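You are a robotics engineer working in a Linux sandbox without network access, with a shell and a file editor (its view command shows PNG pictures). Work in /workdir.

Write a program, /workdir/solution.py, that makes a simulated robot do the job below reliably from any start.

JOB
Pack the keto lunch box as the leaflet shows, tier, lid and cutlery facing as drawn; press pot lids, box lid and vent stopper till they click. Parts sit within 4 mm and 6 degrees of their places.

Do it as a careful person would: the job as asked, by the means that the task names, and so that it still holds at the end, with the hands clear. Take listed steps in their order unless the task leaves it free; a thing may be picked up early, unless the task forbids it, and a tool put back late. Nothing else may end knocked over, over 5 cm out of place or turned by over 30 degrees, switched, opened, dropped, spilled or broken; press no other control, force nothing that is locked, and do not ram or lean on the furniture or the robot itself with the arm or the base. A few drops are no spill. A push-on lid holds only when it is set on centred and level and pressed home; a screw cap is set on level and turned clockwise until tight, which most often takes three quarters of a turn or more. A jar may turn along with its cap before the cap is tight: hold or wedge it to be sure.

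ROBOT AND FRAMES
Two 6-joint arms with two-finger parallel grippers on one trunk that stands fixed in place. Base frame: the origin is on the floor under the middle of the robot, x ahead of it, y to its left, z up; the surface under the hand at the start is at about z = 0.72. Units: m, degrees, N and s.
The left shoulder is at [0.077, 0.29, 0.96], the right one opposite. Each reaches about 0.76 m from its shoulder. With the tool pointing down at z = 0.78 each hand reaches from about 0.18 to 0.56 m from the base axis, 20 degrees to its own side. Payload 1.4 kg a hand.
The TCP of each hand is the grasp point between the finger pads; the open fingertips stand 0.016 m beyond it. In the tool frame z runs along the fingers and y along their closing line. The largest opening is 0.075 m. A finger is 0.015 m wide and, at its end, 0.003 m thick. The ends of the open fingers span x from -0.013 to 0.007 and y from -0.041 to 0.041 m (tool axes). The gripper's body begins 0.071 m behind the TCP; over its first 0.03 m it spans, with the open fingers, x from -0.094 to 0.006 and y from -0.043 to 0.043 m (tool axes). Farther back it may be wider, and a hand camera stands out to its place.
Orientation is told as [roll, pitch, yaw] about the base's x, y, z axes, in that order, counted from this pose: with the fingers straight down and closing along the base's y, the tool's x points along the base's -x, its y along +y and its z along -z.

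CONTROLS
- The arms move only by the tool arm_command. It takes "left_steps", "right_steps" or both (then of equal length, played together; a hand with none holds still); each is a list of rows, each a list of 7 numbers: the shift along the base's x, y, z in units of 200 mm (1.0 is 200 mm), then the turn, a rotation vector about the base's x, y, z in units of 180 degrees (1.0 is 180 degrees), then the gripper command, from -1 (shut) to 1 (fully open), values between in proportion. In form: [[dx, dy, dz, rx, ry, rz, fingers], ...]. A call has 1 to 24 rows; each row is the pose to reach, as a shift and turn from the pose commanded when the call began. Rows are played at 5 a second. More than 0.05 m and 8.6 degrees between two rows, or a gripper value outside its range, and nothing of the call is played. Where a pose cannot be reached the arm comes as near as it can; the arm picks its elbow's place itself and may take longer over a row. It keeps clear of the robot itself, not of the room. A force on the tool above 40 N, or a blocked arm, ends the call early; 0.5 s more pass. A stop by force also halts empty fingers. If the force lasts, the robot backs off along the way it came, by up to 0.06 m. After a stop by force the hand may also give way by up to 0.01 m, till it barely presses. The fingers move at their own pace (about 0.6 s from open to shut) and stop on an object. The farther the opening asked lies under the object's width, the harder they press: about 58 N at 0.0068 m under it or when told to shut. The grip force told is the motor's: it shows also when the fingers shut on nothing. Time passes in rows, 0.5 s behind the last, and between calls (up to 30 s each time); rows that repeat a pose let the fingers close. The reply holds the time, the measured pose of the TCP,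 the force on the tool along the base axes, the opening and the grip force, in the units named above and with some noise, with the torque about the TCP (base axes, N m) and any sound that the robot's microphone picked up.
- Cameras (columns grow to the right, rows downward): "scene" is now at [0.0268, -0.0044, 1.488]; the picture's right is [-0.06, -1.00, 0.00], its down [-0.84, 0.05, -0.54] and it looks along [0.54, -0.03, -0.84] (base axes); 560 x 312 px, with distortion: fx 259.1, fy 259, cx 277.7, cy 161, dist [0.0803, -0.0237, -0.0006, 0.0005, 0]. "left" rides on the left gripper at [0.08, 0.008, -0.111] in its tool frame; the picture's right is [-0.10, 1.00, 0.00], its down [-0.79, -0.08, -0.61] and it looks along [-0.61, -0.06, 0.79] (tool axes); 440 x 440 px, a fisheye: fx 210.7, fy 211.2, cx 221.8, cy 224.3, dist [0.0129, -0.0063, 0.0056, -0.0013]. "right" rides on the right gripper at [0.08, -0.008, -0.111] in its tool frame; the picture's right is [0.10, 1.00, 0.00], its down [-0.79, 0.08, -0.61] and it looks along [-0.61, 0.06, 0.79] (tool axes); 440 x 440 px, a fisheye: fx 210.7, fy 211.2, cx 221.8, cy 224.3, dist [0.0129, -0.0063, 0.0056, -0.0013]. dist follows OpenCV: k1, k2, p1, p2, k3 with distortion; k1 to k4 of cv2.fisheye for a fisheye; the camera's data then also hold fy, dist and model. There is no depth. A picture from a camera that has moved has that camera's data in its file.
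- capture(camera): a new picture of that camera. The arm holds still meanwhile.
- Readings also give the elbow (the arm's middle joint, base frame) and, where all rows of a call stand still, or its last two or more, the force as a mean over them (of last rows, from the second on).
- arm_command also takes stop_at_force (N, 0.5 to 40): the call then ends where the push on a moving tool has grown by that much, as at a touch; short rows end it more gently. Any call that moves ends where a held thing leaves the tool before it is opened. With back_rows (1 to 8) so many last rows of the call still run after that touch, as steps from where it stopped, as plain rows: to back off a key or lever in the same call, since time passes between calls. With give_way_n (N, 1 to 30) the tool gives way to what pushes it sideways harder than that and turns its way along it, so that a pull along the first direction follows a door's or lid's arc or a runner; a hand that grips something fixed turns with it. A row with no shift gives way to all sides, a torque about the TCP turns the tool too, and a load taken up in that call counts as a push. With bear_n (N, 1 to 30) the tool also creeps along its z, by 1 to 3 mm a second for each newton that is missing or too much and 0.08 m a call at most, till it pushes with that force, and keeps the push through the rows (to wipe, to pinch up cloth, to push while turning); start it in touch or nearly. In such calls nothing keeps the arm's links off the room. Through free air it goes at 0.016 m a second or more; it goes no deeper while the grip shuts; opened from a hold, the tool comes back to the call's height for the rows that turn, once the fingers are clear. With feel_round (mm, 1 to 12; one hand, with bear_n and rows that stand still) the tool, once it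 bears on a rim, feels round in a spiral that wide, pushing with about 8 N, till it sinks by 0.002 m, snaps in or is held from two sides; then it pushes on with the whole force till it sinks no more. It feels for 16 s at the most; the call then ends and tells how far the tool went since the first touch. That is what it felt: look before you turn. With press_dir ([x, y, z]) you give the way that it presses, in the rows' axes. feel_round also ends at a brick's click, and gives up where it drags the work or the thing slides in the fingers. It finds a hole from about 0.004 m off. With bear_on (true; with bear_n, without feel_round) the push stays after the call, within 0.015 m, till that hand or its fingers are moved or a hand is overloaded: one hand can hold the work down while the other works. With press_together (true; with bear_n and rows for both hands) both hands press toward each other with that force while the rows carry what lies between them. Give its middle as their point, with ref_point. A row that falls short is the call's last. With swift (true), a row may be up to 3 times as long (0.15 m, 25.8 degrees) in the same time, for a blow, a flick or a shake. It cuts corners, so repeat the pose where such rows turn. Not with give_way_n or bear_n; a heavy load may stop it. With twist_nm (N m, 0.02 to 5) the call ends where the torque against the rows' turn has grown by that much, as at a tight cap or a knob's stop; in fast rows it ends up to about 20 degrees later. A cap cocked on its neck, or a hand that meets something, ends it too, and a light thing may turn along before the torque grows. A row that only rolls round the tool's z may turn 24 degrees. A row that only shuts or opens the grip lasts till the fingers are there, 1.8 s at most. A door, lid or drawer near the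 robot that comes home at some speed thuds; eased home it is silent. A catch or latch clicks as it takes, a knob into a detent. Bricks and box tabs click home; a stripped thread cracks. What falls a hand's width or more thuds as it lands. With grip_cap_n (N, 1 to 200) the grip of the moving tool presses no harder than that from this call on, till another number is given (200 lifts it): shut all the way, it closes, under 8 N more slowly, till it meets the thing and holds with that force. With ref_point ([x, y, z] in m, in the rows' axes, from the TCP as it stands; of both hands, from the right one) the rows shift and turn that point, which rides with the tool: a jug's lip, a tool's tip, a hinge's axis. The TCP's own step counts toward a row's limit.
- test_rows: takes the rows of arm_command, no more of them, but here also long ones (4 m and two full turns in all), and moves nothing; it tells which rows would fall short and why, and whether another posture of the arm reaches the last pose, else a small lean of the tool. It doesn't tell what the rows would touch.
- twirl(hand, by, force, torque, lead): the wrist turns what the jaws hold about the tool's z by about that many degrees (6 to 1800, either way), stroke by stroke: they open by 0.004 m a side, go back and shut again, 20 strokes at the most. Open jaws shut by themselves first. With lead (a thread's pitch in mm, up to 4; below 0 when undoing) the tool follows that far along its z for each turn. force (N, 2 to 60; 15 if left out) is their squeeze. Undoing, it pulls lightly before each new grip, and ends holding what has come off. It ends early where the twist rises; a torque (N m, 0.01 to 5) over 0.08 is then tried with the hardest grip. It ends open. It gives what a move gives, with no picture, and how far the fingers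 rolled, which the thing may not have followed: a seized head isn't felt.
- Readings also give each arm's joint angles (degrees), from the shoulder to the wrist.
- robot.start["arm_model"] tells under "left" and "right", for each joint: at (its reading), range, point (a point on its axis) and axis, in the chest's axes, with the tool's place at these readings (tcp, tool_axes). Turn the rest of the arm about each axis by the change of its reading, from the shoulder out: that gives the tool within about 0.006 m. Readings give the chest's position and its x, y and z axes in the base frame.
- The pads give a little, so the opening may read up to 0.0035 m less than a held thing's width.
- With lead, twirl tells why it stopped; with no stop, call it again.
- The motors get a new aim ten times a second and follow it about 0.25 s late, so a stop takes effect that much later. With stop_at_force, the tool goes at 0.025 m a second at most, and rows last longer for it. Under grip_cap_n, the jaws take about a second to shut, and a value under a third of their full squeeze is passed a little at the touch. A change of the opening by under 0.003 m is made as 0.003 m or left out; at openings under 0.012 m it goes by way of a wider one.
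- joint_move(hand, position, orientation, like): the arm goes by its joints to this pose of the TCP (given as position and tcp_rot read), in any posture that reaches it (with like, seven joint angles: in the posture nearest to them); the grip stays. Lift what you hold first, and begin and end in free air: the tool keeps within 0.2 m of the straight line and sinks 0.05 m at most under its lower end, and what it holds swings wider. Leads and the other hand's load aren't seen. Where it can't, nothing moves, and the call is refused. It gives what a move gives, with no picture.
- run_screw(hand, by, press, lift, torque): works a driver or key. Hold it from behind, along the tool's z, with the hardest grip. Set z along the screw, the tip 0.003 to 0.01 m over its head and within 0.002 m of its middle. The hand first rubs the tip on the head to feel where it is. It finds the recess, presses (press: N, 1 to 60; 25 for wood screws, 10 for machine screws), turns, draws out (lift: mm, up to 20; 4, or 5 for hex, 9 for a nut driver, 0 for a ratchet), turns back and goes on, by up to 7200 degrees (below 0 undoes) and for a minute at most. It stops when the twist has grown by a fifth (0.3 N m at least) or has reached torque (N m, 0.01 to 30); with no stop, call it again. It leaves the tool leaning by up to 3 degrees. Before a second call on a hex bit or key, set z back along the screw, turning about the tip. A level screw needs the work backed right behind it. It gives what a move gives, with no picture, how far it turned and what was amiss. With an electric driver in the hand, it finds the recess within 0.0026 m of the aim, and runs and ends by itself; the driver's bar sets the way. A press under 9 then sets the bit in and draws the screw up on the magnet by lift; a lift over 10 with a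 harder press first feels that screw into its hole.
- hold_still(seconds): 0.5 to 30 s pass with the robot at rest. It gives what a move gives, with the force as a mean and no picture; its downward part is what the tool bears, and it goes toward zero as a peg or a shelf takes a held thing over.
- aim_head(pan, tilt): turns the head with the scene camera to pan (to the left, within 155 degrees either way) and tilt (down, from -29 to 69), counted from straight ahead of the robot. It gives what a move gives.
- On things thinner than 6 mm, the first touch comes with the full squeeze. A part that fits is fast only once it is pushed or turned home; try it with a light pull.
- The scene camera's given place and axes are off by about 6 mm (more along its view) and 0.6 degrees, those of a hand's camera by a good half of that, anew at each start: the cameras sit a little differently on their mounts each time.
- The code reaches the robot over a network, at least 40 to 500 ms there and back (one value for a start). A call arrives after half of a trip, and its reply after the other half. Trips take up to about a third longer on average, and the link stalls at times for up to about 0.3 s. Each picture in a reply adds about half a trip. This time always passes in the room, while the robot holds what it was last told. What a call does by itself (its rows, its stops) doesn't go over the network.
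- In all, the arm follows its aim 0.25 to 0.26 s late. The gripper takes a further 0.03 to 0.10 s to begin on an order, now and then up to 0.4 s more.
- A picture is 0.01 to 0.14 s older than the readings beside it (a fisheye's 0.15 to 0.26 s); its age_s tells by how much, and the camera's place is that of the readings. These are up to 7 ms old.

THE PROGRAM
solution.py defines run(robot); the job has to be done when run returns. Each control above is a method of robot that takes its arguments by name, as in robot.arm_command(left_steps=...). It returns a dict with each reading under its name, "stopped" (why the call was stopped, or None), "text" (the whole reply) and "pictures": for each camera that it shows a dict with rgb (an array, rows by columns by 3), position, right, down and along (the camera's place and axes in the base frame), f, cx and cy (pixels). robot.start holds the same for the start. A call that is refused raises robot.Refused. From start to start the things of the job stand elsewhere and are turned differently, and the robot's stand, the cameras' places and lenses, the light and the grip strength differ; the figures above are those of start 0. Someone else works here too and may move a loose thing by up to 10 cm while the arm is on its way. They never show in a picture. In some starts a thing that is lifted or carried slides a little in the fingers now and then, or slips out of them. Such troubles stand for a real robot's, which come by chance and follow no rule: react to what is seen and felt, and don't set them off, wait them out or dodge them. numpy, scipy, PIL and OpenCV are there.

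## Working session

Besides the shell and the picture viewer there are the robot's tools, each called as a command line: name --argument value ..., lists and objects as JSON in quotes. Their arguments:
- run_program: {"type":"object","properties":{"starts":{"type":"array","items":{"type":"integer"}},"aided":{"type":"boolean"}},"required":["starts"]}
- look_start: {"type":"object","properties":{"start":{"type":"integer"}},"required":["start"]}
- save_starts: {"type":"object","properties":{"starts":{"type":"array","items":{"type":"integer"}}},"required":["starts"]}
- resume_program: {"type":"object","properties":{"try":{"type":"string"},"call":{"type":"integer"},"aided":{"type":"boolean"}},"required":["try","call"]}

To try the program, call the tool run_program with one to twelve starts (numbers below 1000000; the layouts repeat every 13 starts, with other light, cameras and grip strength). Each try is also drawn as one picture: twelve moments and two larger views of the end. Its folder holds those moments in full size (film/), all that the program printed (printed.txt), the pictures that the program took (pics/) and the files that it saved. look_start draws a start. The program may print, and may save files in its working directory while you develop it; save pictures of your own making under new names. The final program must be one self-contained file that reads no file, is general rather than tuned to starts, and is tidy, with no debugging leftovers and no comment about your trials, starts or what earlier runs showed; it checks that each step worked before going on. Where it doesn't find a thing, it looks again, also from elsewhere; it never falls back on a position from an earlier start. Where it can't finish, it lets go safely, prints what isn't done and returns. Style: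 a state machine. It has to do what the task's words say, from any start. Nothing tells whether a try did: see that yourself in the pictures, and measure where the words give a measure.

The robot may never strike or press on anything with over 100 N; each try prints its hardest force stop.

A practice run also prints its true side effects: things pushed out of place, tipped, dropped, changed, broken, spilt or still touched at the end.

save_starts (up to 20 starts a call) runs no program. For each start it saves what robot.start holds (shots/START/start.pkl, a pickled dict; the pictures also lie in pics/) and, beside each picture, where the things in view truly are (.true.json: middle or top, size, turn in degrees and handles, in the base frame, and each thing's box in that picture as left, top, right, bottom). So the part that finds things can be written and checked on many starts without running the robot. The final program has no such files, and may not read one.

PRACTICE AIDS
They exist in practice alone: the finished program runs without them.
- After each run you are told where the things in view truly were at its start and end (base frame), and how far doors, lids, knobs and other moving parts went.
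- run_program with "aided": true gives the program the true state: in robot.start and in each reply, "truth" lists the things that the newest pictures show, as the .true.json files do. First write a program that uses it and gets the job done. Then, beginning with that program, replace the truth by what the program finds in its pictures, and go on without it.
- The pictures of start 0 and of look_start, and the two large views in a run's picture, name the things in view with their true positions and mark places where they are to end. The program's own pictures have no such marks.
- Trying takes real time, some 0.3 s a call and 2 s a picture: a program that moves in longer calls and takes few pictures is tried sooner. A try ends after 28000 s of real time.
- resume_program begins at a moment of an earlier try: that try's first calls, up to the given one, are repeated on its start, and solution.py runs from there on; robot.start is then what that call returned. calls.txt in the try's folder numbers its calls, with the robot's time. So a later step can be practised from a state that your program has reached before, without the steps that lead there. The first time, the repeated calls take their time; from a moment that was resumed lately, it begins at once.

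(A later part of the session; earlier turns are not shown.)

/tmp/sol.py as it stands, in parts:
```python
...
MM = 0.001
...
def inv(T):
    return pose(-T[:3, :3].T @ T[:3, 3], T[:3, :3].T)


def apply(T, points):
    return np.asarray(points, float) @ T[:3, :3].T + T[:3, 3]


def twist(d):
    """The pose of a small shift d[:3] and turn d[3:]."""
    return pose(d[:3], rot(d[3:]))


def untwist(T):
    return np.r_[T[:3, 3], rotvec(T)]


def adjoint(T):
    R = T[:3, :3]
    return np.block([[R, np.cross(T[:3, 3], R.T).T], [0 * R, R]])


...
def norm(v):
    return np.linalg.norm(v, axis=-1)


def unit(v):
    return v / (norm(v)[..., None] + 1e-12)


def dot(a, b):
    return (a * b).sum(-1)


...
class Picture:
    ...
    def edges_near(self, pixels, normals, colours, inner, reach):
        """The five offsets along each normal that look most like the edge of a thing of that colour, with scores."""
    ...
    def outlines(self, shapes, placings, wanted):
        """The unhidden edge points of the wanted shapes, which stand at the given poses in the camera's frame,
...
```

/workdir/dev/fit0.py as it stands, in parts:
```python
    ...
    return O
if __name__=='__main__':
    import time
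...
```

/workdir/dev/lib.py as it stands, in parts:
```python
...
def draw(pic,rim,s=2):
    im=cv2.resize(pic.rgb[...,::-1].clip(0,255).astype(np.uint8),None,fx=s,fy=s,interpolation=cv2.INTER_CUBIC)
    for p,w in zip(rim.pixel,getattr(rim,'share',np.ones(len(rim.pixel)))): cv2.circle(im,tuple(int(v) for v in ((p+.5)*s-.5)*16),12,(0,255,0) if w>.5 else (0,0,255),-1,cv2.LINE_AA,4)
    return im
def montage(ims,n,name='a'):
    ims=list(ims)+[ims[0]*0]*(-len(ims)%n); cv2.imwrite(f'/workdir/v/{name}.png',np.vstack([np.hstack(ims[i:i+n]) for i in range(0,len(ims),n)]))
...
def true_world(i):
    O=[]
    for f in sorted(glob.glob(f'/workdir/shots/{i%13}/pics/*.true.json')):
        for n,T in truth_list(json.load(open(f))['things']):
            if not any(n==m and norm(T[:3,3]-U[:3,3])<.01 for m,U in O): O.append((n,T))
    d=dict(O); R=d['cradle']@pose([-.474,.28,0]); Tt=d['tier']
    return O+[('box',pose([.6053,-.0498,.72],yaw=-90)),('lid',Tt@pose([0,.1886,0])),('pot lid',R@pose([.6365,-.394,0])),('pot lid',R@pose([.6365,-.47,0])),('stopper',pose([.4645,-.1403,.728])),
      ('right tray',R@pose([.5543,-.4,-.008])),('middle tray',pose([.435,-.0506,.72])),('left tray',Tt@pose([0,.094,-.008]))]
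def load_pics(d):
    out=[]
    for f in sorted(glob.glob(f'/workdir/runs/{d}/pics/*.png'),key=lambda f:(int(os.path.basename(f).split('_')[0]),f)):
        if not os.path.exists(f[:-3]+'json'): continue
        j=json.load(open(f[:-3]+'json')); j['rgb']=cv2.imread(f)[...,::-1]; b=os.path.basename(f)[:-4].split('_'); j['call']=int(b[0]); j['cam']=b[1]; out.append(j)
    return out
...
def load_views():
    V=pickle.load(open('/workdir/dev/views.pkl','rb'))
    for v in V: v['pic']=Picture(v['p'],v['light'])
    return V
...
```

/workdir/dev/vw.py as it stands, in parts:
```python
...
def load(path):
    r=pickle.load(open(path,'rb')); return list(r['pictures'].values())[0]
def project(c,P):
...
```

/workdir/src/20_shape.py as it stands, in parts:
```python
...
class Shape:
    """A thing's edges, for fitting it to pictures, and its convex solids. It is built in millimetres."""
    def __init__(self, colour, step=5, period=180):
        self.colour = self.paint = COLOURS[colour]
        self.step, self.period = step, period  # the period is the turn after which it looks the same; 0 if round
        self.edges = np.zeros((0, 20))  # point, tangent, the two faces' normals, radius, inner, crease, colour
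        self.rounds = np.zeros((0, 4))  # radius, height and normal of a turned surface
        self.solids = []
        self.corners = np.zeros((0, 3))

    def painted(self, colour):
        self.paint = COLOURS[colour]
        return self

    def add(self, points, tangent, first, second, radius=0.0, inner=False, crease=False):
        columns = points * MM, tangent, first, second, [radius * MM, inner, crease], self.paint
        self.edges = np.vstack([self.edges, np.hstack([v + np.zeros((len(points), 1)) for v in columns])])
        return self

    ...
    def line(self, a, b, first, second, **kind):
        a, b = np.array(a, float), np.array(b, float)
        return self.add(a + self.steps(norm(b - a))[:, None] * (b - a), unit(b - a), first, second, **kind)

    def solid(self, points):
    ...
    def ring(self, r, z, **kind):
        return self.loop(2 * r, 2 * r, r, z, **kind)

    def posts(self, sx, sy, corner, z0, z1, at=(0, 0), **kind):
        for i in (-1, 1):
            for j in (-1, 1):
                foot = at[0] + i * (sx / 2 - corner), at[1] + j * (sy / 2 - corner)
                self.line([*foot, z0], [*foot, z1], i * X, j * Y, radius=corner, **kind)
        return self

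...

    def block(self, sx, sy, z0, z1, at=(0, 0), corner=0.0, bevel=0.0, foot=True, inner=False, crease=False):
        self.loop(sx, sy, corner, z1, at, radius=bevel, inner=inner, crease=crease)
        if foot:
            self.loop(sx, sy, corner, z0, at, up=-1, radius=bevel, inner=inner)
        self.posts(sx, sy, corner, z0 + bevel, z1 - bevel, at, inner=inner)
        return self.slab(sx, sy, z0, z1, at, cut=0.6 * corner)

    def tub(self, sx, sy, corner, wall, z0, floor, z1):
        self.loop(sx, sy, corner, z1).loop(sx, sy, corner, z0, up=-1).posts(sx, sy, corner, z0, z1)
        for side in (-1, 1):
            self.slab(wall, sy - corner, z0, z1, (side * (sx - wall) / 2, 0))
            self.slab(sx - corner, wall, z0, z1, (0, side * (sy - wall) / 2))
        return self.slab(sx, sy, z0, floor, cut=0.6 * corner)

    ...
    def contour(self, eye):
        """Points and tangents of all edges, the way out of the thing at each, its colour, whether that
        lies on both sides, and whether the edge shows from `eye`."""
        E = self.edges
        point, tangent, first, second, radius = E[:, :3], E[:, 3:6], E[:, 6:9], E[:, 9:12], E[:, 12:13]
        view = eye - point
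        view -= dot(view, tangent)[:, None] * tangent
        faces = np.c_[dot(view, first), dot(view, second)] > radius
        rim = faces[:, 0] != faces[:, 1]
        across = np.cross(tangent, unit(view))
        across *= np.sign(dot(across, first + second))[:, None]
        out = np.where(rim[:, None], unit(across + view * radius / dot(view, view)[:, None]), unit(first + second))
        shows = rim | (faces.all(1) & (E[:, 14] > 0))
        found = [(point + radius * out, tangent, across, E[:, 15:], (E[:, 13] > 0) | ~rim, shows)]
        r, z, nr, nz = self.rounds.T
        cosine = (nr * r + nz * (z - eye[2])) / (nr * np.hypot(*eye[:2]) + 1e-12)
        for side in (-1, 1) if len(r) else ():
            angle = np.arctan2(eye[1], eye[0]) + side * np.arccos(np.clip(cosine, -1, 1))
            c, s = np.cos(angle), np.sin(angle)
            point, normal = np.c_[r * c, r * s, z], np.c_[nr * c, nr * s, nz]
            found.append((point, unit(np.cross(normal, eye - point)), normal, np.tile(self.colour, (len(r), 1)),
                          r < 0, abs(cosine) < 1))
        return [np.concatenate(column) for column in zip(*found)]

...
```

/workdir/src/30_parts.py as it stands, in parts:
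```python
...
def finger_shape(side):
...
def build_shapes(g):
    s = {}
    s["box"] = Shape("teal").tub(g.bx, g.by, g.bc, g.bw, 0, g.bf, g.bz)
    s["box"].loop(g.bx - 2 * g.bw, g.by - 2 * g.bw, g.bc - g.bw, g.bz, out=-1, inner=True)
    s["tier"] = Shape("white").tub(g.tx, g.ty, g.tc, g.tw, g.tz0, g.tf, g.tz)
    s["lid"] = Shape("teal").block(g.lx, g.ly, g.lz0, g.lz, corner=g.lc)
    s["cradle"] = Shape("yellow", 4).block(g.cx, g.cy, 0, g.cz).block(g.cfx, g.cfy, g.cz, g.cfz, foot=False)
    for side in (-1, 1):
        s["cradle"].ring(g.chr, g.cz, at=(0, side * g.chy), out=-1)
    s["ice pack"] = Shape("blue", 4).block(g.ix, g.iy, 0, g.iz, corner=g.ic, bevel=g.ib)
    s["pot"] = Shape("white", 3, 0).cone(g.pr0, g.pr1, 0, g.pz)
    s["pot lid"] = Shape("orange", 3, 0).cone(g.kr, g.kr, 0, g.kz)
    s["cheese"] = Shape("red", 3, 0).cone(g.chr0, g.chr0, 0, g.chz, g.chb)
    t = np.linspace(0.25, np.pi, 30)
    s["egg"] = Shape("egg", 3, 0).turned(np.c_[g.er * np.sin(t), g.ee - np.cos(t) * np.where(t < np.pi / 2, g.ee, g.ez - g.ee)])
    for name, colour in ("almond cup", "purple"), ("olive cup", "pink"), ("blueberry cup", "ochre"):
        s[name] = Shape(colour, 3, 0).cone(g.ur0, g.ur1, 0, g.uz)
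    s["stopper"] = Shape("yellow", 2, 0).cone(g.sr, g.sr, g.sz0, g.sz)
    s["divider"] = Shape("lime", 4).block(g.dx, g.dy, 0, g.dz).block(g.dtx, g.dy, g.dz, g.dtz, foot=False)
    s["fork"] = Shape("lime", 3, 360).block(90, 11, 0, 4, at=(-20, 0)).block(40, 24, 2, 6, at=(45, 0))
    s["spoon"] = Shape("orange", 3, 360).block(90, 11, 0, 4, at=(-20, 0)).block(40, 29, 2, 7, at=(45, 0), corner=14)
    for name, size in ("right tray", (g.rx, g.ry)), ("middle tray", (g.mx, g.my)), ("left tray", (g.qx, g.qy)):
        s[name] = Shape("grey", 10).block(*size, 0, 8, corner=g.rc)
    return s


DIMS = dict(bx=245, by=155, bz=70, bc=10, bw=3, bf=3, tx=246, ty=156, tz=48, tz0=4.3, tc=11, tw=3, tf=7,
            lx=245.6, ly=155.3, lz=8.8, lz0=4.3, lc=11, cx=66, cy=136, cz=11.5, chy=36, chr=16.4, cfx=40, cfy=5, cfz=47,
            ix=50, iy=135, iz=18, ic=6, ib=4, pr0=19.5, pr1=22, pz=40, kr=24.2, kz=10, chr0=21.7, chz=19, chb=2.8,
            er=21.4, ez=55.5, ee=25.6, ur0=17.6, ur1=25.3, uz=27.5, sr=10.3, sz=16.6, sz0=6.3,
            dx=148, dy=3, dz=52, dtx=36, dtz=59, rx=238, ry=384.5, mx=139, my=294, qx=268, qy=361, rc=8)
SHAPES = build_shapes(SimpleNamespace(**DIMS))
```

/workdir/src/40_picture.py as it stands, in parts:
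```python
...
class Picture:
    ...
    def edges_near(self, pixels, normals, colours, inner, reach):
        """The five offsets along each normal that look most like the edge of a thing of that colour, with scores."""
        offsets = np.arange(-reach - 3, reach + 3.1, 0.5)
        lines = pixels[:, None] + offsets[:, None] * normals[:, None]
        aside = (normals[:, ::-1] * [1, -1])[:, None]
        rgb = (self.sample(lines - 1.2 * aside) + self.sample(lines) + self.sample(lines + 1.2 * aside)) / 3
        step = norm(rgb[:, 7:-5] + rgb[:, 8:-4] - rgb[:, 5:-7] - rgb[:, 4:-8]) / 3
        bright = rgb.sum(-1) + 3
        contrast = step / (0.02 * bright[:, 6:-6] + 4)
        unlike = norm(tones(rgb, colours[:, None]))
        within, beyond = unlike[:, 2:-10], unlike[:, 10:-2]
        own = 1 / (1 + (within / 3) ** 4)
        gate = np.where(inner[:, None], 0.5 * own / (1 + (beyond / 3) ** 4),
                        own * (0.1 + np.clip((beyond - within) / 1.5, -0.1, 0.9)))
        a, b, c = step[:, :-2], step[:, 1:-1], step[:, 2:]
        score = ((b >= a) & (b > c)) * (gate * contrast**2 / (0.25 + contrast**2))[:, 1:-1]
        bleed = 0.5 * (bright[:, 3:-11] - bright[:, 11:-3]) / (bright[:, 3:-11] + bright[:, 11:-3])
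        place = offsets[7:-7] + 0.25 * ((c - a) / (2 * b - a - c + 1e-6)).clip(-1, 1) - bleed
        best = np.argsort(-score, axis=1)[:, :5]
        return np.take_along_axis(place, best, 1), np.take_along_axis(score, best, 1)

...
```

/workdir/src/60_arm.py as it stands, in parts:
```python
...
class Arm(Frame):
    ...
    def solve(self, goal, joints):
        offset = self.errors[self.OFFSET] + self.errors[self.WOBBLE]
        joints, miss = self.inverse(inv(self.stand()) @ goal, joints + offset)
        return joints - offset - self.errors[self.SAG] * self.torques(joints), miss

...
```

View /workdir/v/a.png

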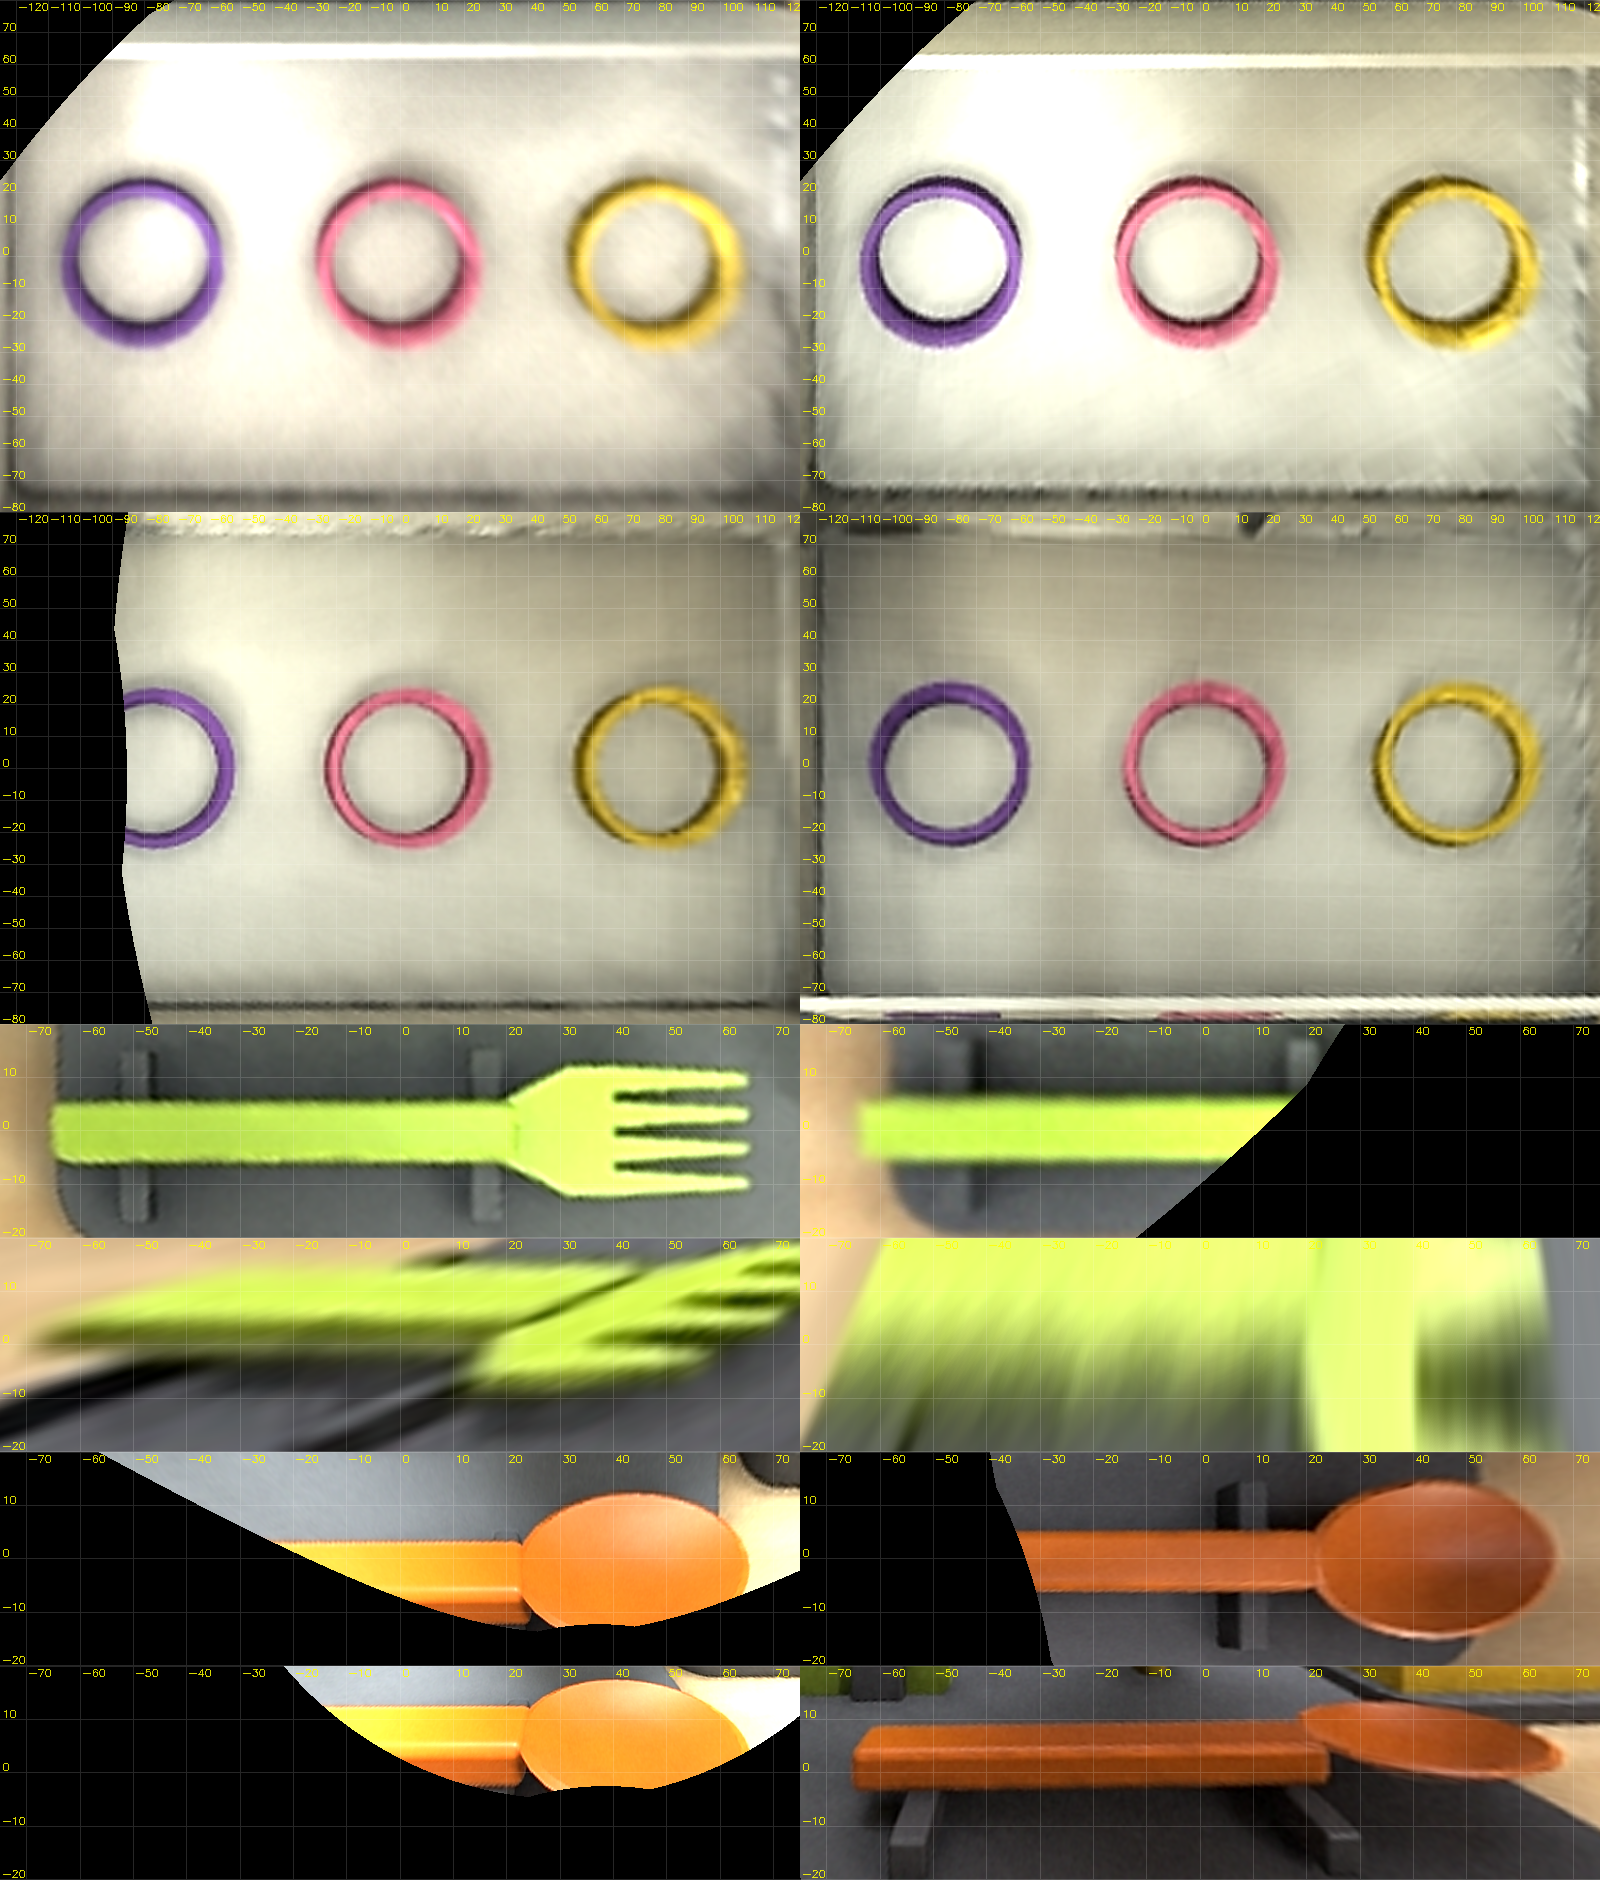

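```bash
cd /workdir && python3 - <<'E'
s=open('src/20_shape.py').read()
s=s.replace('''    def tub(self,''','''    def collar(self, bore, r, z0, z1, at, **kind):
        for out, size in (-1, bore), (1, r):
            self.ring(size, z1, at=at, out=out, **kind).ring(size, z0, at=at, out=out, up=-1, **kind)
        return self

    def plate(self, half, z0, z1):
        """A flat piece whose outline is the given line and its mirror image."""
        for side in (-1, 1):
            for (x0, y0), (x1, y1) in zip(half, half[1:]):
                wall = unit(np.array([y0 - y1, side * (x1 - x0), 0]))
                for z, up in (z0, -Z), (z1, Z):
                    self.line([x0, side * y0, z], [x1, side * y1, z], up, wall)
        return self.solid([(x, side * y, z) for x, y in half for side in (-1, 1) for z in (z0, z1)])

    def tub(self,''')
open('src/20_shape.py','w').write(s)
s=open('src/30_parts.py').read()
s=s.replace('''    s["tier"] =''','''    inner = dict(inner=True, crease=True)
    for i in (-1, 1):
        s["box"].collar(g.rb, g.rr, g.bf, g.rz, (g.rx, i * g.ry), **inner)
        s["box"].block(g.aw, g.al, g.bf, g.az, (g.ax + i * g.ad, 0), **inner)
        for j in (-1, 1):
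            for k in (-1, 1):
                s["box"].block(g.sw, g.by / 2 - g.bw - g.sy, g.bf, g.sh, (j * g.sx + k * (g.sg + g.sw) / 2, i * (g.by / 2 - g.bw + g.sy) / 2), **inner)
    s["tier"] =''')
s=s.replace('''    s["lid"] = Shape("teal").block(g.lx, g.ly, g.lz0, g.lz, corner=g.lc)
''','''    for i, colour in (-1, "purple"), (0, "pink"), (1, "yellow"):
        s["tier"].painted(colour).collar(g.qb, g.qr, g.tf, g.qz, (i * g.qx, 0))
    s["lid"] = Shape("teal").block(g.lx, g.ly, g.lz0, g.lz, corner=g.lc)
    s["lid"].block(g.hx, g.hy, g.lz, g.hz, **inner).collar(g.vb, g.vr, g.lz, g.vz, (g.vx, 0), **inner)
    for i in (-1, 1):
        for j in (-1, 1):
            s["lid"].block(g.ew, g.el, g.lz, g.eh, (j * g.ex + g.eo, i * g.wy), **inner)
            for x in g.wx0, g.wx1:
                s["lid"].block(g.wl, g.ww, g.lz, g.wz, (x, i * g.wy + j * (g.wg + g.ww) / 2), **inner)
''')
a=s.index('    s["fork"]'); b=s.index('    return s\n\n\nDIMS')
s=s[:a]+'''    t = np.linspace(0.4, np.pi, 16)
    heads = ([(19, 5), (g.f1, g.fw), (65, g.fw2)], g.fz0, g.fz1), (np.c_[g.ox - g.oa * np.cos(t), g.ob * np.sin(t)], g.oz0, g.oz1)
    for name, colour, head in zip(("fork", "spoon"), ("lime", "orange"), heads):
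        s[name] = Shape(colour, 3, 360).plate([(g.n0, 0), (g.n0, g.nw), (21, g.nw)], g.nz0, g.nz).plate(*head)
'''+s[b:]
s=s.replace('rx=238, ry=384.5, mx=139, my=294, qx=268, qy=361, rc=8)','''
            rb=21.7, rr=24, rz=8, rx=-80.5, ry=35.5, aw=2, al=100, az=6, ax=80.5, ad=28, sw=2.4, sy=69, sh=55, sx=39.5, sg=4.6,
            qb=20.5, qr=24.5, qz=12, qx=78, hx=60, hy=12, hz=27, vb=6, vr=9.5, vz=17, vx=95, ew=2, el=14, eh=23, ex=69, eo=0, wy=46,
            wx0=-52, wx1=8, wl=5, ww=2.5, wz=23, wg=14.5, f1=31, fw=12, fw2=11, fz0=2, fz1=5, ox=43.5, oa=21.8, ob=14.5, oz0=4, oz1=5.5,
            n0=-65, nw=5, nz0=0.01, nz=8)''')
open('src/30_parts.py','w').write(s)
E
cd dev && mv ba.py fit0.py p[1-4]*.py dims.py ex_base.py kin.py vw.py old/ && rm -f ba1.pkl && cat > ba.py <<'E'
from lib import *
def lens(pic,d,k):
    pic.focal=np.array([d['f'],d['fy']])*(1+k[0]); pic.centre=np.array([d['cx'],d['cy']])+k[1:3]; pic.dist=np.array(d['dist'],float); pic.dist[0]+=k[3]
def objsig(nm):
    if nm in('box','lid','pot lid','stopper'): return [.02,.02,1e-5,1e-4,1e-4,.03]
    if nm=='divider': return [.002,.002,2e-4,.1,1e-3,.01]
    if nm=='tier': return [3e-4,3e-4,1e-5,1e-4,1e-4,.005]
    return [3e-4,3e-4,1e-5 if nm!='egg' else 3e-4,1e-4,1e-4,.002]
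def ba(views,worlds,D,fixed,sched,dsig=2.0):
    keys=[k for k in D if k not in fixed]; ix={}; n=0; LENS={}; F=[finger_shape(s) for s in(-1,1)]
    def alloc(k,m):
        nonlocal n; ix[k]=np.arange(n,n+m); n+=m
    alloc('D',len(keys))
    for r,O in worlds.items(): alloc(('w',r),6*len(O))
    for v in views:
        if (v['i'],v['cam']) not in ix: alloc((v['i'],v['cam']),4); LENS[v['i'],v['cam']]=np.zeros(4)
    for i in range(len(views)): alloc(i,6)
    O0={r:[T.copy() for _,T in O] for r,O in worlds.items()}
    for reach,sigs in sched:
        S=build_shapes(SimpleNamespace(**D)); dS={}
        for j,k in enumerate(keys):
            S2=build_shapes(SimpleNamespace(**dict(D,**{k:D[k]+1e-3})))
            for nm in S:
                a,b=S[nm],S2[nm]
                if a.edges.shape==b.edges.shape and a.rounds.shape==b.rounds.shape and not(np.array_equal(a.edges,b.edges) and np.array_equal(a.rounds,b.rounds)): dS.setdefault(nm,[]).append((j,b))
        data=[]
        for vi,v in enumerate(views):
            pic,C,O=v['pic'],v['C'],worlds[v['i']]; k=LENS[v['i'],v['cam']]; lens(pic,v['p'],k)
            rel=[inv(C)@T for _,T in O]; rim=pic.outlines([S[m] for m,_ in O]+F,rel+v['fingers'],range(len(O))); N=len(rim.owner)
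            place,score=pic.edges_near(rim.pixel,rim.normal,rim.colour,rim.inner,reach)
            AD=np.zeros((N,len(keys))); AO=np.zeros((N,6*len(O))); AC=np.zeros((N,6)); Pc=np.zeros((N,3))
            for i,(nm,T) in enumerate(O):
                m=rim.owner==i
                if not m.any(): continue
                AO[m,6*i:6*i+6]=rim.gain[m]; AC[m]=-rim.gain[m]@adjoint(inv(rel[i])); eye=inv(rel[i])[:3,3]; P=S[nm].contour(eye)[0][rim.number[m]]; Pc[m]=apply(rel[i],P)
                for j,b in dS.get(nm,[]): AD[m,j]+=np.clip(dot(b.contour(eye)[0][rim.number[m]]-P,rim.gain[m,:3])*1e3,-5,5)
            AL=[]
            for j in range(4):
                lens(pic,v['p'],k+np.eye(4)[j]*1e-4); AL.append(dot(pic.project(Pc)-rim.pixel,rim.normal)*1e4)
            lens(pic,v['p'],k)
            A=np.c_[AD,AO,np.array(AL).T,AC]; cols=np.r_[ix['D'],ix['w',v['i']],ix[v['i'],v['cam']],ix[vi]]
            data.append((A.astype(np.float32),cols,place,score,np.clip(0.16/norm(Pc),0,1)**3)); v['rim']=rim
        P=np.zeros(n); x0=np.zeros(n); P[ix['D']]=1/dsig**2
        for r,O in worlds.items():
            P[ix['w',r]]=np.concatenate([1/np.array(objsig(nm))**2 for nm,_ in O]); x0[ix['w',r]]=np.concatenate([untwist(inv(T)@U) for (_,T),U in zip(O,O0[r])])
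        for k in LENS: P[ix[k]]=1/np.array([.01,2,2,.01])**2; x0[ix[k]]=-LENS[k]
        for i in range(len(views)): P[ix[i]]=[1/.005**2]*3+[1/.03**2]*3
        x=np.zeros(n)
        for sig in sigs:
            H=np.diag(P); b=P*x0; tot=[0,0,0]
            for v,(A,cols,place,score,near) in zip(views,data):
                pr=A@x[cols]; e=score*np.exp(-.5*((place-pr[:,None])/sig)**2); w=e.sum(1)/(e.sum(1)+.08); m=dot(e,place)/(e.sum(1)+1e-9); v['rim'].share=w; v['rim'].res=m-pr
                tot=np.add(tot,[w.sum(),(w*(m-pr)**2).sum(),len(w)])
                Aw=A*(0.3*w*near/sig**2)[:,None].astype(np.float32); H[np.ix_(cols,cols)]+=A.T@Aw; b[cols]+=Aw.T@m
            x=np.linalg.solve(H,b)
        print('reach',reach,'inl %.2f rms %.2f'%(tot[0]/tot[2],(tot[1]/tot[0])**.5),flush=True)
        for j,k in enumerate(keys): D[k]+=x[j]
        for r,O in worlds.items():
            for i,(nm,T) in enumerate(O): O[i]=(nm,T@twist(x[ix['w',r]][6*i:6*i+6]))
        for k in LENS: LENS[k]=LENS[k]+x[ix[k]]
        for i,v in enumerate(views): v['C']=v['C']@twist(x[ix[i]])
    sd=np.sqrt(np.diag(np.linalg.inv(H)))
    print(' '.join(f'{k}={D[k]:.1f}'+(f'({sd[j]:.1f})' if sd[j]>.15 else '') for j,k in enumerate(keys)))
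    for k,v in LENS.items(): print(k,v*[100,1,1,100],end='; ')
    return LENS
if __name__=='__main__':
    V=load_views(); V=[v for k,v in enumerate(V) if not v['run'].startswith('008') or k%2==0]
    worlds={i:[(n,T) for n,T in true_world(i) if 'tray' not in n] for i in {v['i'] for v in V}}
    D={k:float(v) for k,v in DIMS.items()}
    L=ba(V,worlds,D,['tx','ty'],[(6,(3,2.5,2,2)),(6,(2.5,2,1.5,1.5)),(4,(1.5,1.2,1,1)),(4,(1.2,1,.8,.8)),(4,(1,.8,.7,.7))])
    for v in V: v['rel']=[inv(v['C'])@T for _,T in worlds[v['i']]]; del v['pic']
    pickle.dump((V,worlds,D,L),open('ba2.pkl','wb'))
E
time python3 ba.py
```

```text
reach 6 inl 0.84 rms 0.68
reach 6 inl 0.83 rms 0.56
reach 4 inl 0.80 rms 0.45
reach 4 inl 0.78 rms 0.41
reach 4 inl 0.76 rms 0.38
bx=244.8(0.2) by=155.4(0.2) bz=70.4 bc=10.0(0.3) bw=2.7 bf=2.0(0.2) tz=46.9(0.2) tz0=4.7(0.3) tc=11.3(0.4) tw=3.0(2.0) tf=7.5(0.3) lx=244.9(0.5) ly=154.9(0.3) lz=8.4(0.3) lz0=6.2(0.4) lc=10.3(0.5) cx=66.0(2.0) cy=135.6(0.2) cz=10.8 chy=36.0 chr=16.4 cfx=38.6(0.3) cfy=5.1(0.2) cfz=46.5(0.2) ix=49.2(0.2) iy=134.4(0.3) iz=16.8(0.3) ic=5.9(0.6) ib=3.8(0.5) pr0=19.7 pr1=22.0 pz=39.3(0.2) kr=24.4(0.2) kz=9.6(0.4) chr0=21.6 chz=17.1(0.3) chb=2.3(0.4) er=21.2 ez=54.2(0.2) ee=24.0(0.4) ur0=17.7(0.2) ur1=25.9 uz=26.7(0.3) sr=10.6 sz=15.9 sz0=6.2 dx=147.2(0.2) dy=2.8 dz=53.0 dtx=34.4(0.4) dtz=58.9(0.2) rb=23.4 rr=23.8 rz=8.1(0.2) rx=-81.3(0.2) ry=36.3 aw=-0.1 al=99.7(0.9) az=2.5(0.2) ax=80.0 ad=28.0 sw=-1.6(0.2) sy=67.7 sh=54.6(0.2) sx=39.8 sg=11.1(0.2) qb=20.0 qr=24.7 qz=11.5(0.3) qx=78.0 hx=58.2(0.2) hy=11.1 hz=27.8(0.3) vb=8.2(0.2) vr=8.5(0.2) vz=15.3(0.3) vx=93.2(0.3) ew=2.0 el=13.3(0.2) eh=19.9(0.3) ex=68.8 eo=-0.0 wy=45.9 wx0=-51.8 wx1=8.0 wl=5.4 ww=2.8 wz=22.0(0.3) wg=13.7 f1=32.0(0.7) fw=12.2(0.2) fw2=10.8(0.2) fz0=4.7(0.4) fz1=4.4(0.3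) ox=42.7(0.2) oa=22.4 ob=14.5 oz0=6.6(0.2) oz1=6.4(0.2) n0=-64.1(0.2) nw=5.1 nz0=0.7(0.2) nz=6.8(0.2)
(2, 'right') [-0.02  0.51 -0.83 -0.28]; (2, 'left') [ 0.11  1.97 -1.09 -0.09]; (3, 'right') [ 0.14 -0.81 -0.63  0.  ]; (3, 'left') [ 0.33 -0.54 -0.86  0.1 ]; (0, 'left') [ 0.12  0.66 -0.01 -0.24]; (0, 'right') [ 0.18  0.87 -0.82 -0.18]; (1, 'left') [ 0.27  0.54 -0.47 -0.16]; (1, 'right') [ 0.22  0.73 -0.51 -0.11]; (5, 'left') [ 0.04 -0.11  0.4  -0.04]; (5, 'right') [ 0.02  0.63 -0.42 -0.1 ]; 
real	1m25.936s
user	1m33.982s
sys	0m1.115s
```

```bash
cd /workdir && python3 - <<'E'
s=open('src/20_shape.py').read()
s=s.replace('''        shows = rim | (faces.all(1) & (E[:, 14] > 0))
        found = [(point + radius * out, tangent, across, E[:, 15:], (E[:, 13] > 0) | ~rim, shows)]''','''        inner = E[:, 13] > 0
        across *= np.where(inner & (first[:, 2] * dot(across, second) > 0), -1, 1)[:, None]
        found = [(point + radius * out, tangent, across, E[:, 14:], inner, rim | (faces.all(1) & inner))]''')
s=s.replace('''self.edges = np.zeros((0, 20))  # point, tangent, the two faces' normals, radius, inner, crease, colour''','''self.edges = np.zeros((0, 19))  # point, tangent, the two faces' normals, radius, inner, colour''')
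s=s.replace('inner=False, crease=False):\n        columns = points * MM, tangent, first, second, [radius * MM, inner, crease]','inner=False):\n        columns = points * MM, tangent, first, second, [radius * MM, inner]')
s=s.replace('foot=True, inner=False, crease=False)','foot=True, inner=False)').replace('inner=inner, crease=crease)','inner=inner)')
s=s.replace('''        self.posts(sx, sy, corner, z0 + bevel, z1 - bevel, at, inner=inner)
''','''        if not inner:
            self.posts(sx, sy, corner, z0 + bevel, z1 - bevel, at)
''')
s=s.replace('''"""Points and tangents of all edges, the way out of the thing at each, its colour, whether that
        lies on both sides, and whether the edge shows from `eye`."""''','''"""Points and tangents of all edges, the way out of the thing at each (or to the lit side, at an inner
        edge), its colour, whether it is an inner edge, and whether it shows from `eye`."""''')
open('src/20_shape.py','w').write(s)
s=open('src/40_picture.py').read()
s=s.replace('''        gate = np.where(inner[:, None], 0.5 * own / (1 + (beyond / 3) ** 4),''','''        lit = bright[:, 8:-4] > bright[:, 4:-8]
        gate = np.where(inner[:, None], 0.5 * lit * own / (1 + (beyond / 3) ** 4),''')
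open('src/40_picture.py','w').write(s)
s=open('src/30_parts.py').read()
s=s.replace('inner = dict(inner=True, crease=True)','inner = dict(inner=True)')
a=s.index('        for j in (-1, 1):\n            for k'); b=s.index('    s["tier"] =')
s=s[:a]+s[b:]
s=s.replace('vx=95','vx=94').replace('hx=60, hy=12, hz=27','hx=59, hy=11.5, hz=28').replace('vz=17','vz=16').replace('eh=23','eh=20').replace('wz=23, wg=14.5','wz=22, wg=13.7').replace('rx=-80.5, ry=35.5','rx=-81, ry=36').replace('bf=3,','bf=2.5,').replace('az=6','az=5')
open('src/30_parts.py','w').write(s)
E
cd dev; cat >> ba.py <<'E'
E
sed -i 's/\[(6,(3,2.5,2,2)),(6,(2.5,2,1.5,1.5)),/[(5,(2,1.5,1.5)),/' ba.py; time python3 ba.py
cat > t3.py <<'E'
from ba import *
V,W,D,L=pickle.load(open('ba2.pkl','rb')); ims=[]
for run,call in [('009_start2',86),('009_start2',93),('010_start2',19),('003_start0',24),('009_start2',33),('009_start2',58)]:
    v=[v for v in V if v['run']==run and v['call']==call][0]; pic=Picture(v['p'],v['light']*.6); ims.append(draw(pic,v['rim'],2)[:520])
montage(ims,2)
E
python3 t3.py
```

```text
reach 5 inl 0.79 rms 0.61
reach 4 inl 0.76 rms 0.47
reach 4 inl 0.75 rms 0.42
reach 4 inl 0.74 rms 0.39
bx=244.9(0.2) by=155.4(0.2) bz=70.6 bc=10.1(0.3) bw=2.8 bf=2.1(0.2) tz=46.7(0.2) tz0=4.6(0.3) tc=11.3(0.4) tw=3.0(2.0) tf=7.4(0.3) lx=245.0(0.5) ly=154.6(0.3) lz=8.2(0.3) lz0=6.4(0.4) lc=10.4(0.5) cx=66.0(2.0) cy=135.6(0.2) cz=10.8 chy=36.0 chr=16.4 cfx=38.6(0.3) cfy=5.1(0.2) cfz=46.4(0.2) ix=49.2(0.2) iy=134.4(0.3) iz=16.8(0.3) ic=5.9(0.6) ib=3.8(0.5) pr0=19.7 pr1=22.0 pz=39.4(0.2) kr=24.5(0.2) kz=9.6(0.4) chr0=21.6 chz=17.0(0.3) chb=2.2(0.4) er=21.2 ez=54.3(0.2) ee=24.0(0.4) ur0=17.7(0.2) ur1=25.9 uz=26.8(0.3) sr=10.6 sz=15.9 sz0=6.1 dx=147.3(0.2) dy=2.8 dz=52.9 dtx=34.4(0.4) dtz=58.8(0.2) rb=20.7(0.2) rr=24.4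 rz=8.3(0.2) rx=-80.3(0.2) ry=35.8 aw=-1.4 al=99.7(2.0) az=5.0(0.3) ax=80.0 ad=27.1 sw=2.4(2.0) sy=69.0(2.0) sh=55.0(2.0) sx=39.5(2.0) sg=4.6(2.0) qb=20.0 qr=24.7 qz=11.4(0.3) qx=78.0 hx=58.1(0.3) hy=11.6 hz=27.6(0.3) vb=6.7(0.2) vr=10.6(0.2) vz=15.1(0.4) vx=95.7(0.3) ew=2.3 el=13.1(0.2) eh=19.9(0.3) ex=69.0(0.2) eo=0.1 wy=46.0 wx0=-51.9(0.2) wx1=8.1(0.2) wl=5.3 ww=2.8 wz=21.9(0.3) wg=13.7(0.2) f1=32.0(0.7) fw=12.2(0.2) fw2=10.8(0.2) fz0=4.6(0.4) fz1=4.3(0.3) ox=42.7(0.2) oa=22.4 ob=14.5 oz0=6.5(0.2) oz1=6.3(0.2) n0=-64.1(0.2) nw=5.1 nz0=0.6(0.2) nz=6.7(0.2)
(2, 'right') [-0.12 -0.27 -0.79 -0.19]; (2, 'left') [ 0.28  2.14 -1.53 -0.23]; (3, 'right') [ 0.07 -0.99 -0.61 -0.04]; (3, 'left') [ 0.19 -0.46 -1.    0.15]; (0, 'left') [ 0.17  1.15  0.15 -0.18]; (0, 'right') [ 0.22  0.59 -0.29 -0.11]; (1, 'left') [ 0.18  0.51 -0.18 -0.13]; (1, 'right') [ 0.22  0.78 -0.38 -0.09]; (5, 'left') [ 0.21  0.54  0.13 -0.11]; (5, 'right') [ 0.09  0.84 -0.28 -0.09]; 
real	1m5.714s
user	1m11.937s
sys	0m1.051s
```

View /workdir/v/a.png

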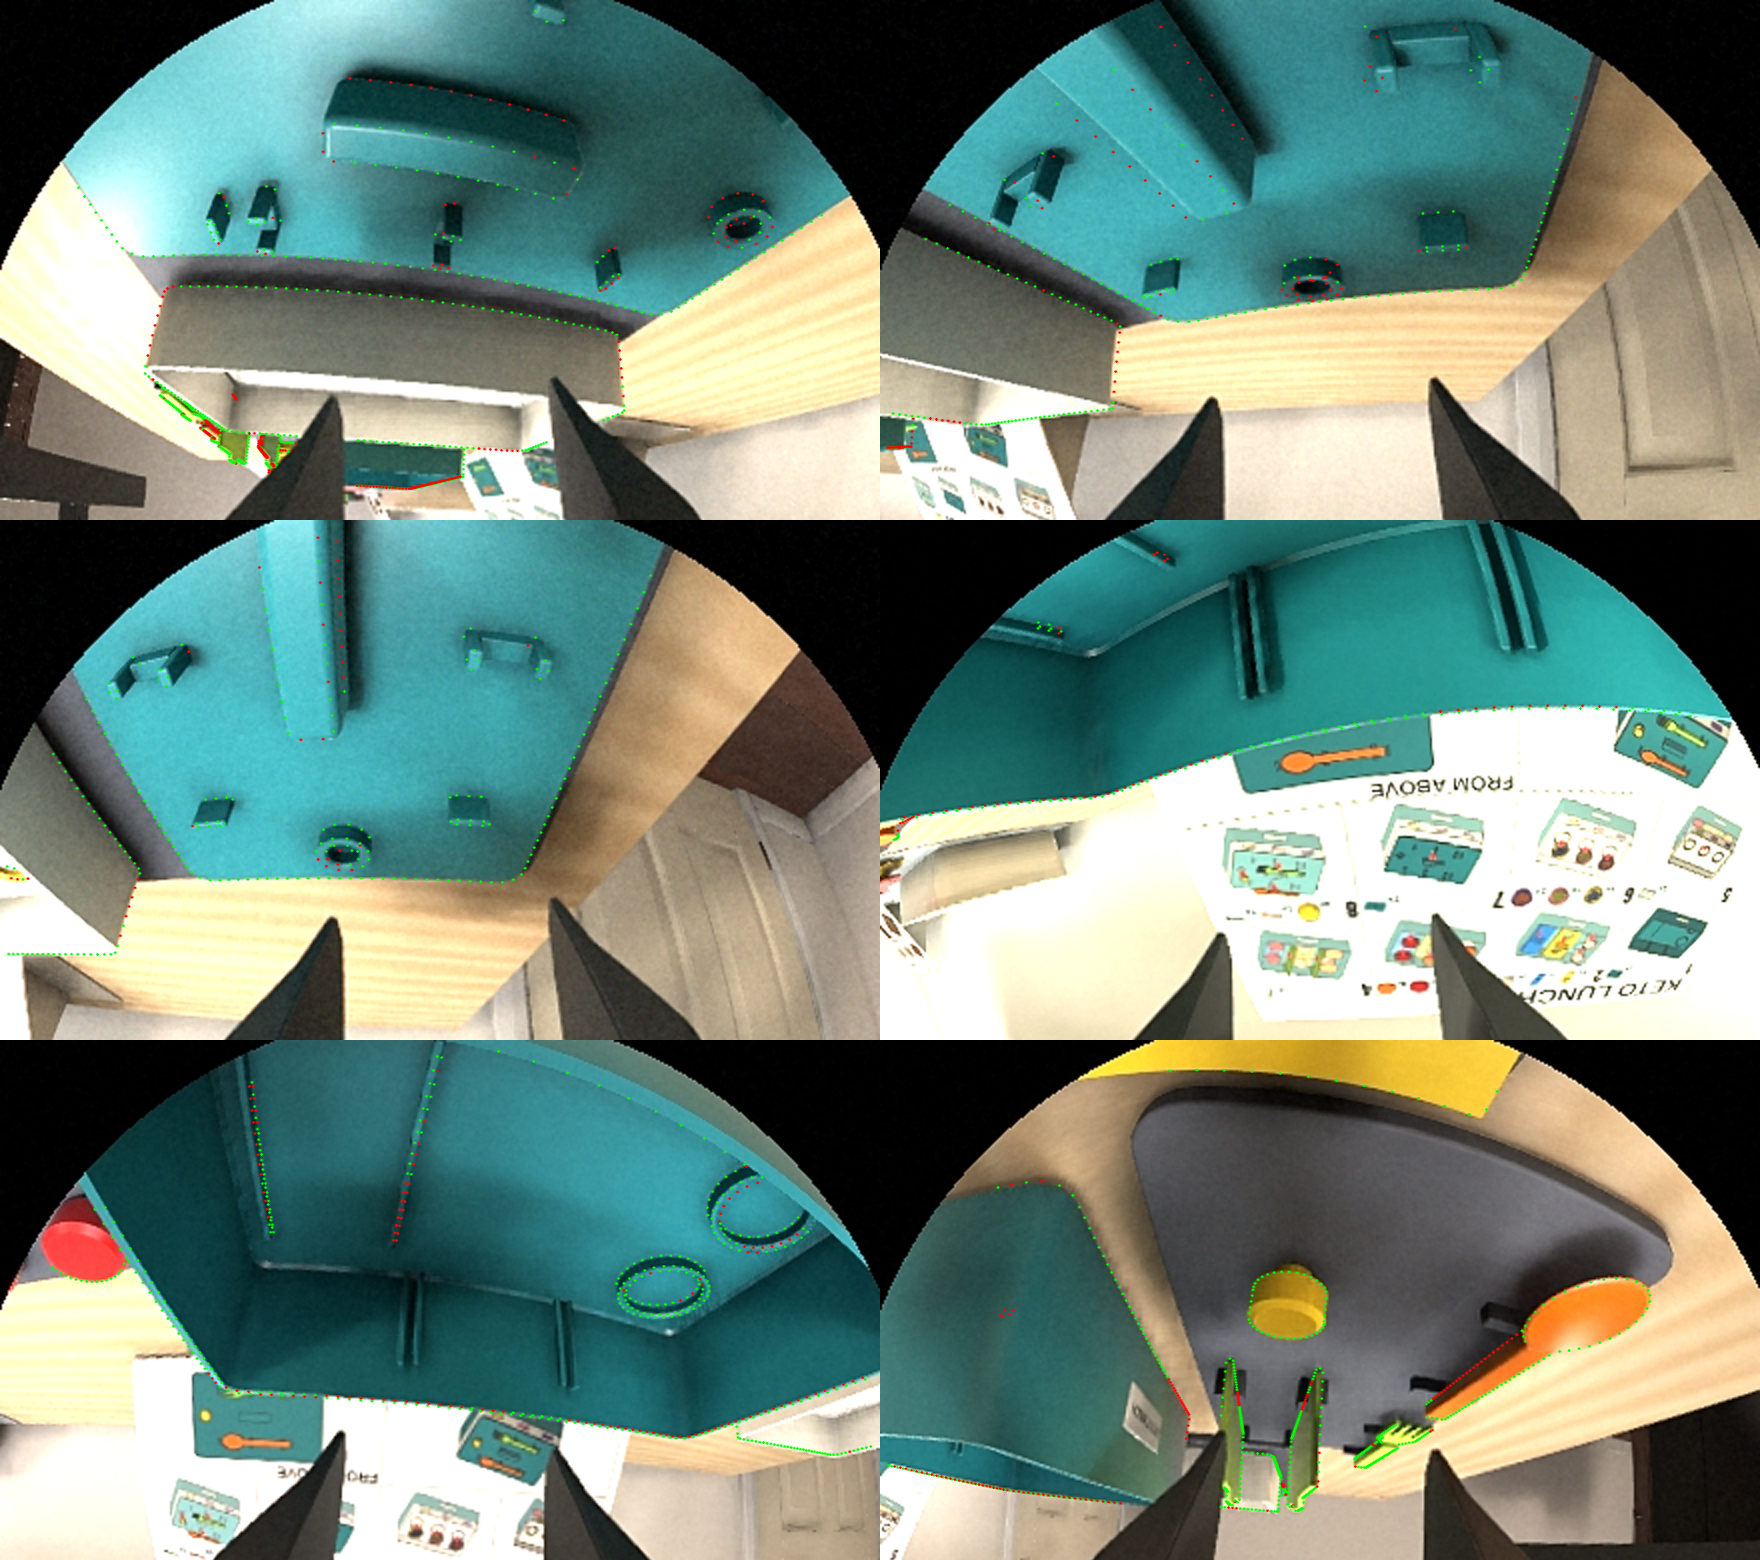

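```bash
cd /workdir/dev && cat > t3.py <<'E'
from ba import *
V,W,D,L=pickle.load(open('ba2.pkl','rb')); ims=[]
pics=[p for p in load_pics('003_start0') if p['cam']=='left' and 5<p['call']<25]
for p in pics: print(p['call'],p['position'],p['along'])
montage([np.ascontiguousarray(p['rgb'][::-1,::-1,::-1]) for p in pics[:8]],4)
E
python3 t3.py
```

```text
6 [0.5055, 0.0556, 0.9] [0.7734, -0.2021, 0.6009]
8 [0.5975, 0.0739, 0.9058] [0.7053, -0.1745, 0.6871]
10 [0.6008, 0.0166, 0.9075] [0.6869, -0.2342, 0.688]
12 [0.6045, -0.0466, 0.9073] [0.6651, -0.2937, 0.6866]
15 [0.5917, -0.0414, 0.8562] [0.7639, -0.3419, 0.5474]
17 [0.5857, 0.0192, 0.8358] [0.8091, -0.2899, 0.5111]
19 [0.5862, 0.0794, 0.8418] [0.8263, -0.2118, 0.5218]
21 [0.5526, 0.0589, 0.8323] [0.919, -0.2266, 0.3226]
24 [0.5599, -0.0299, 0.8319] [0.8731, -0.3686, 0.3192]
```

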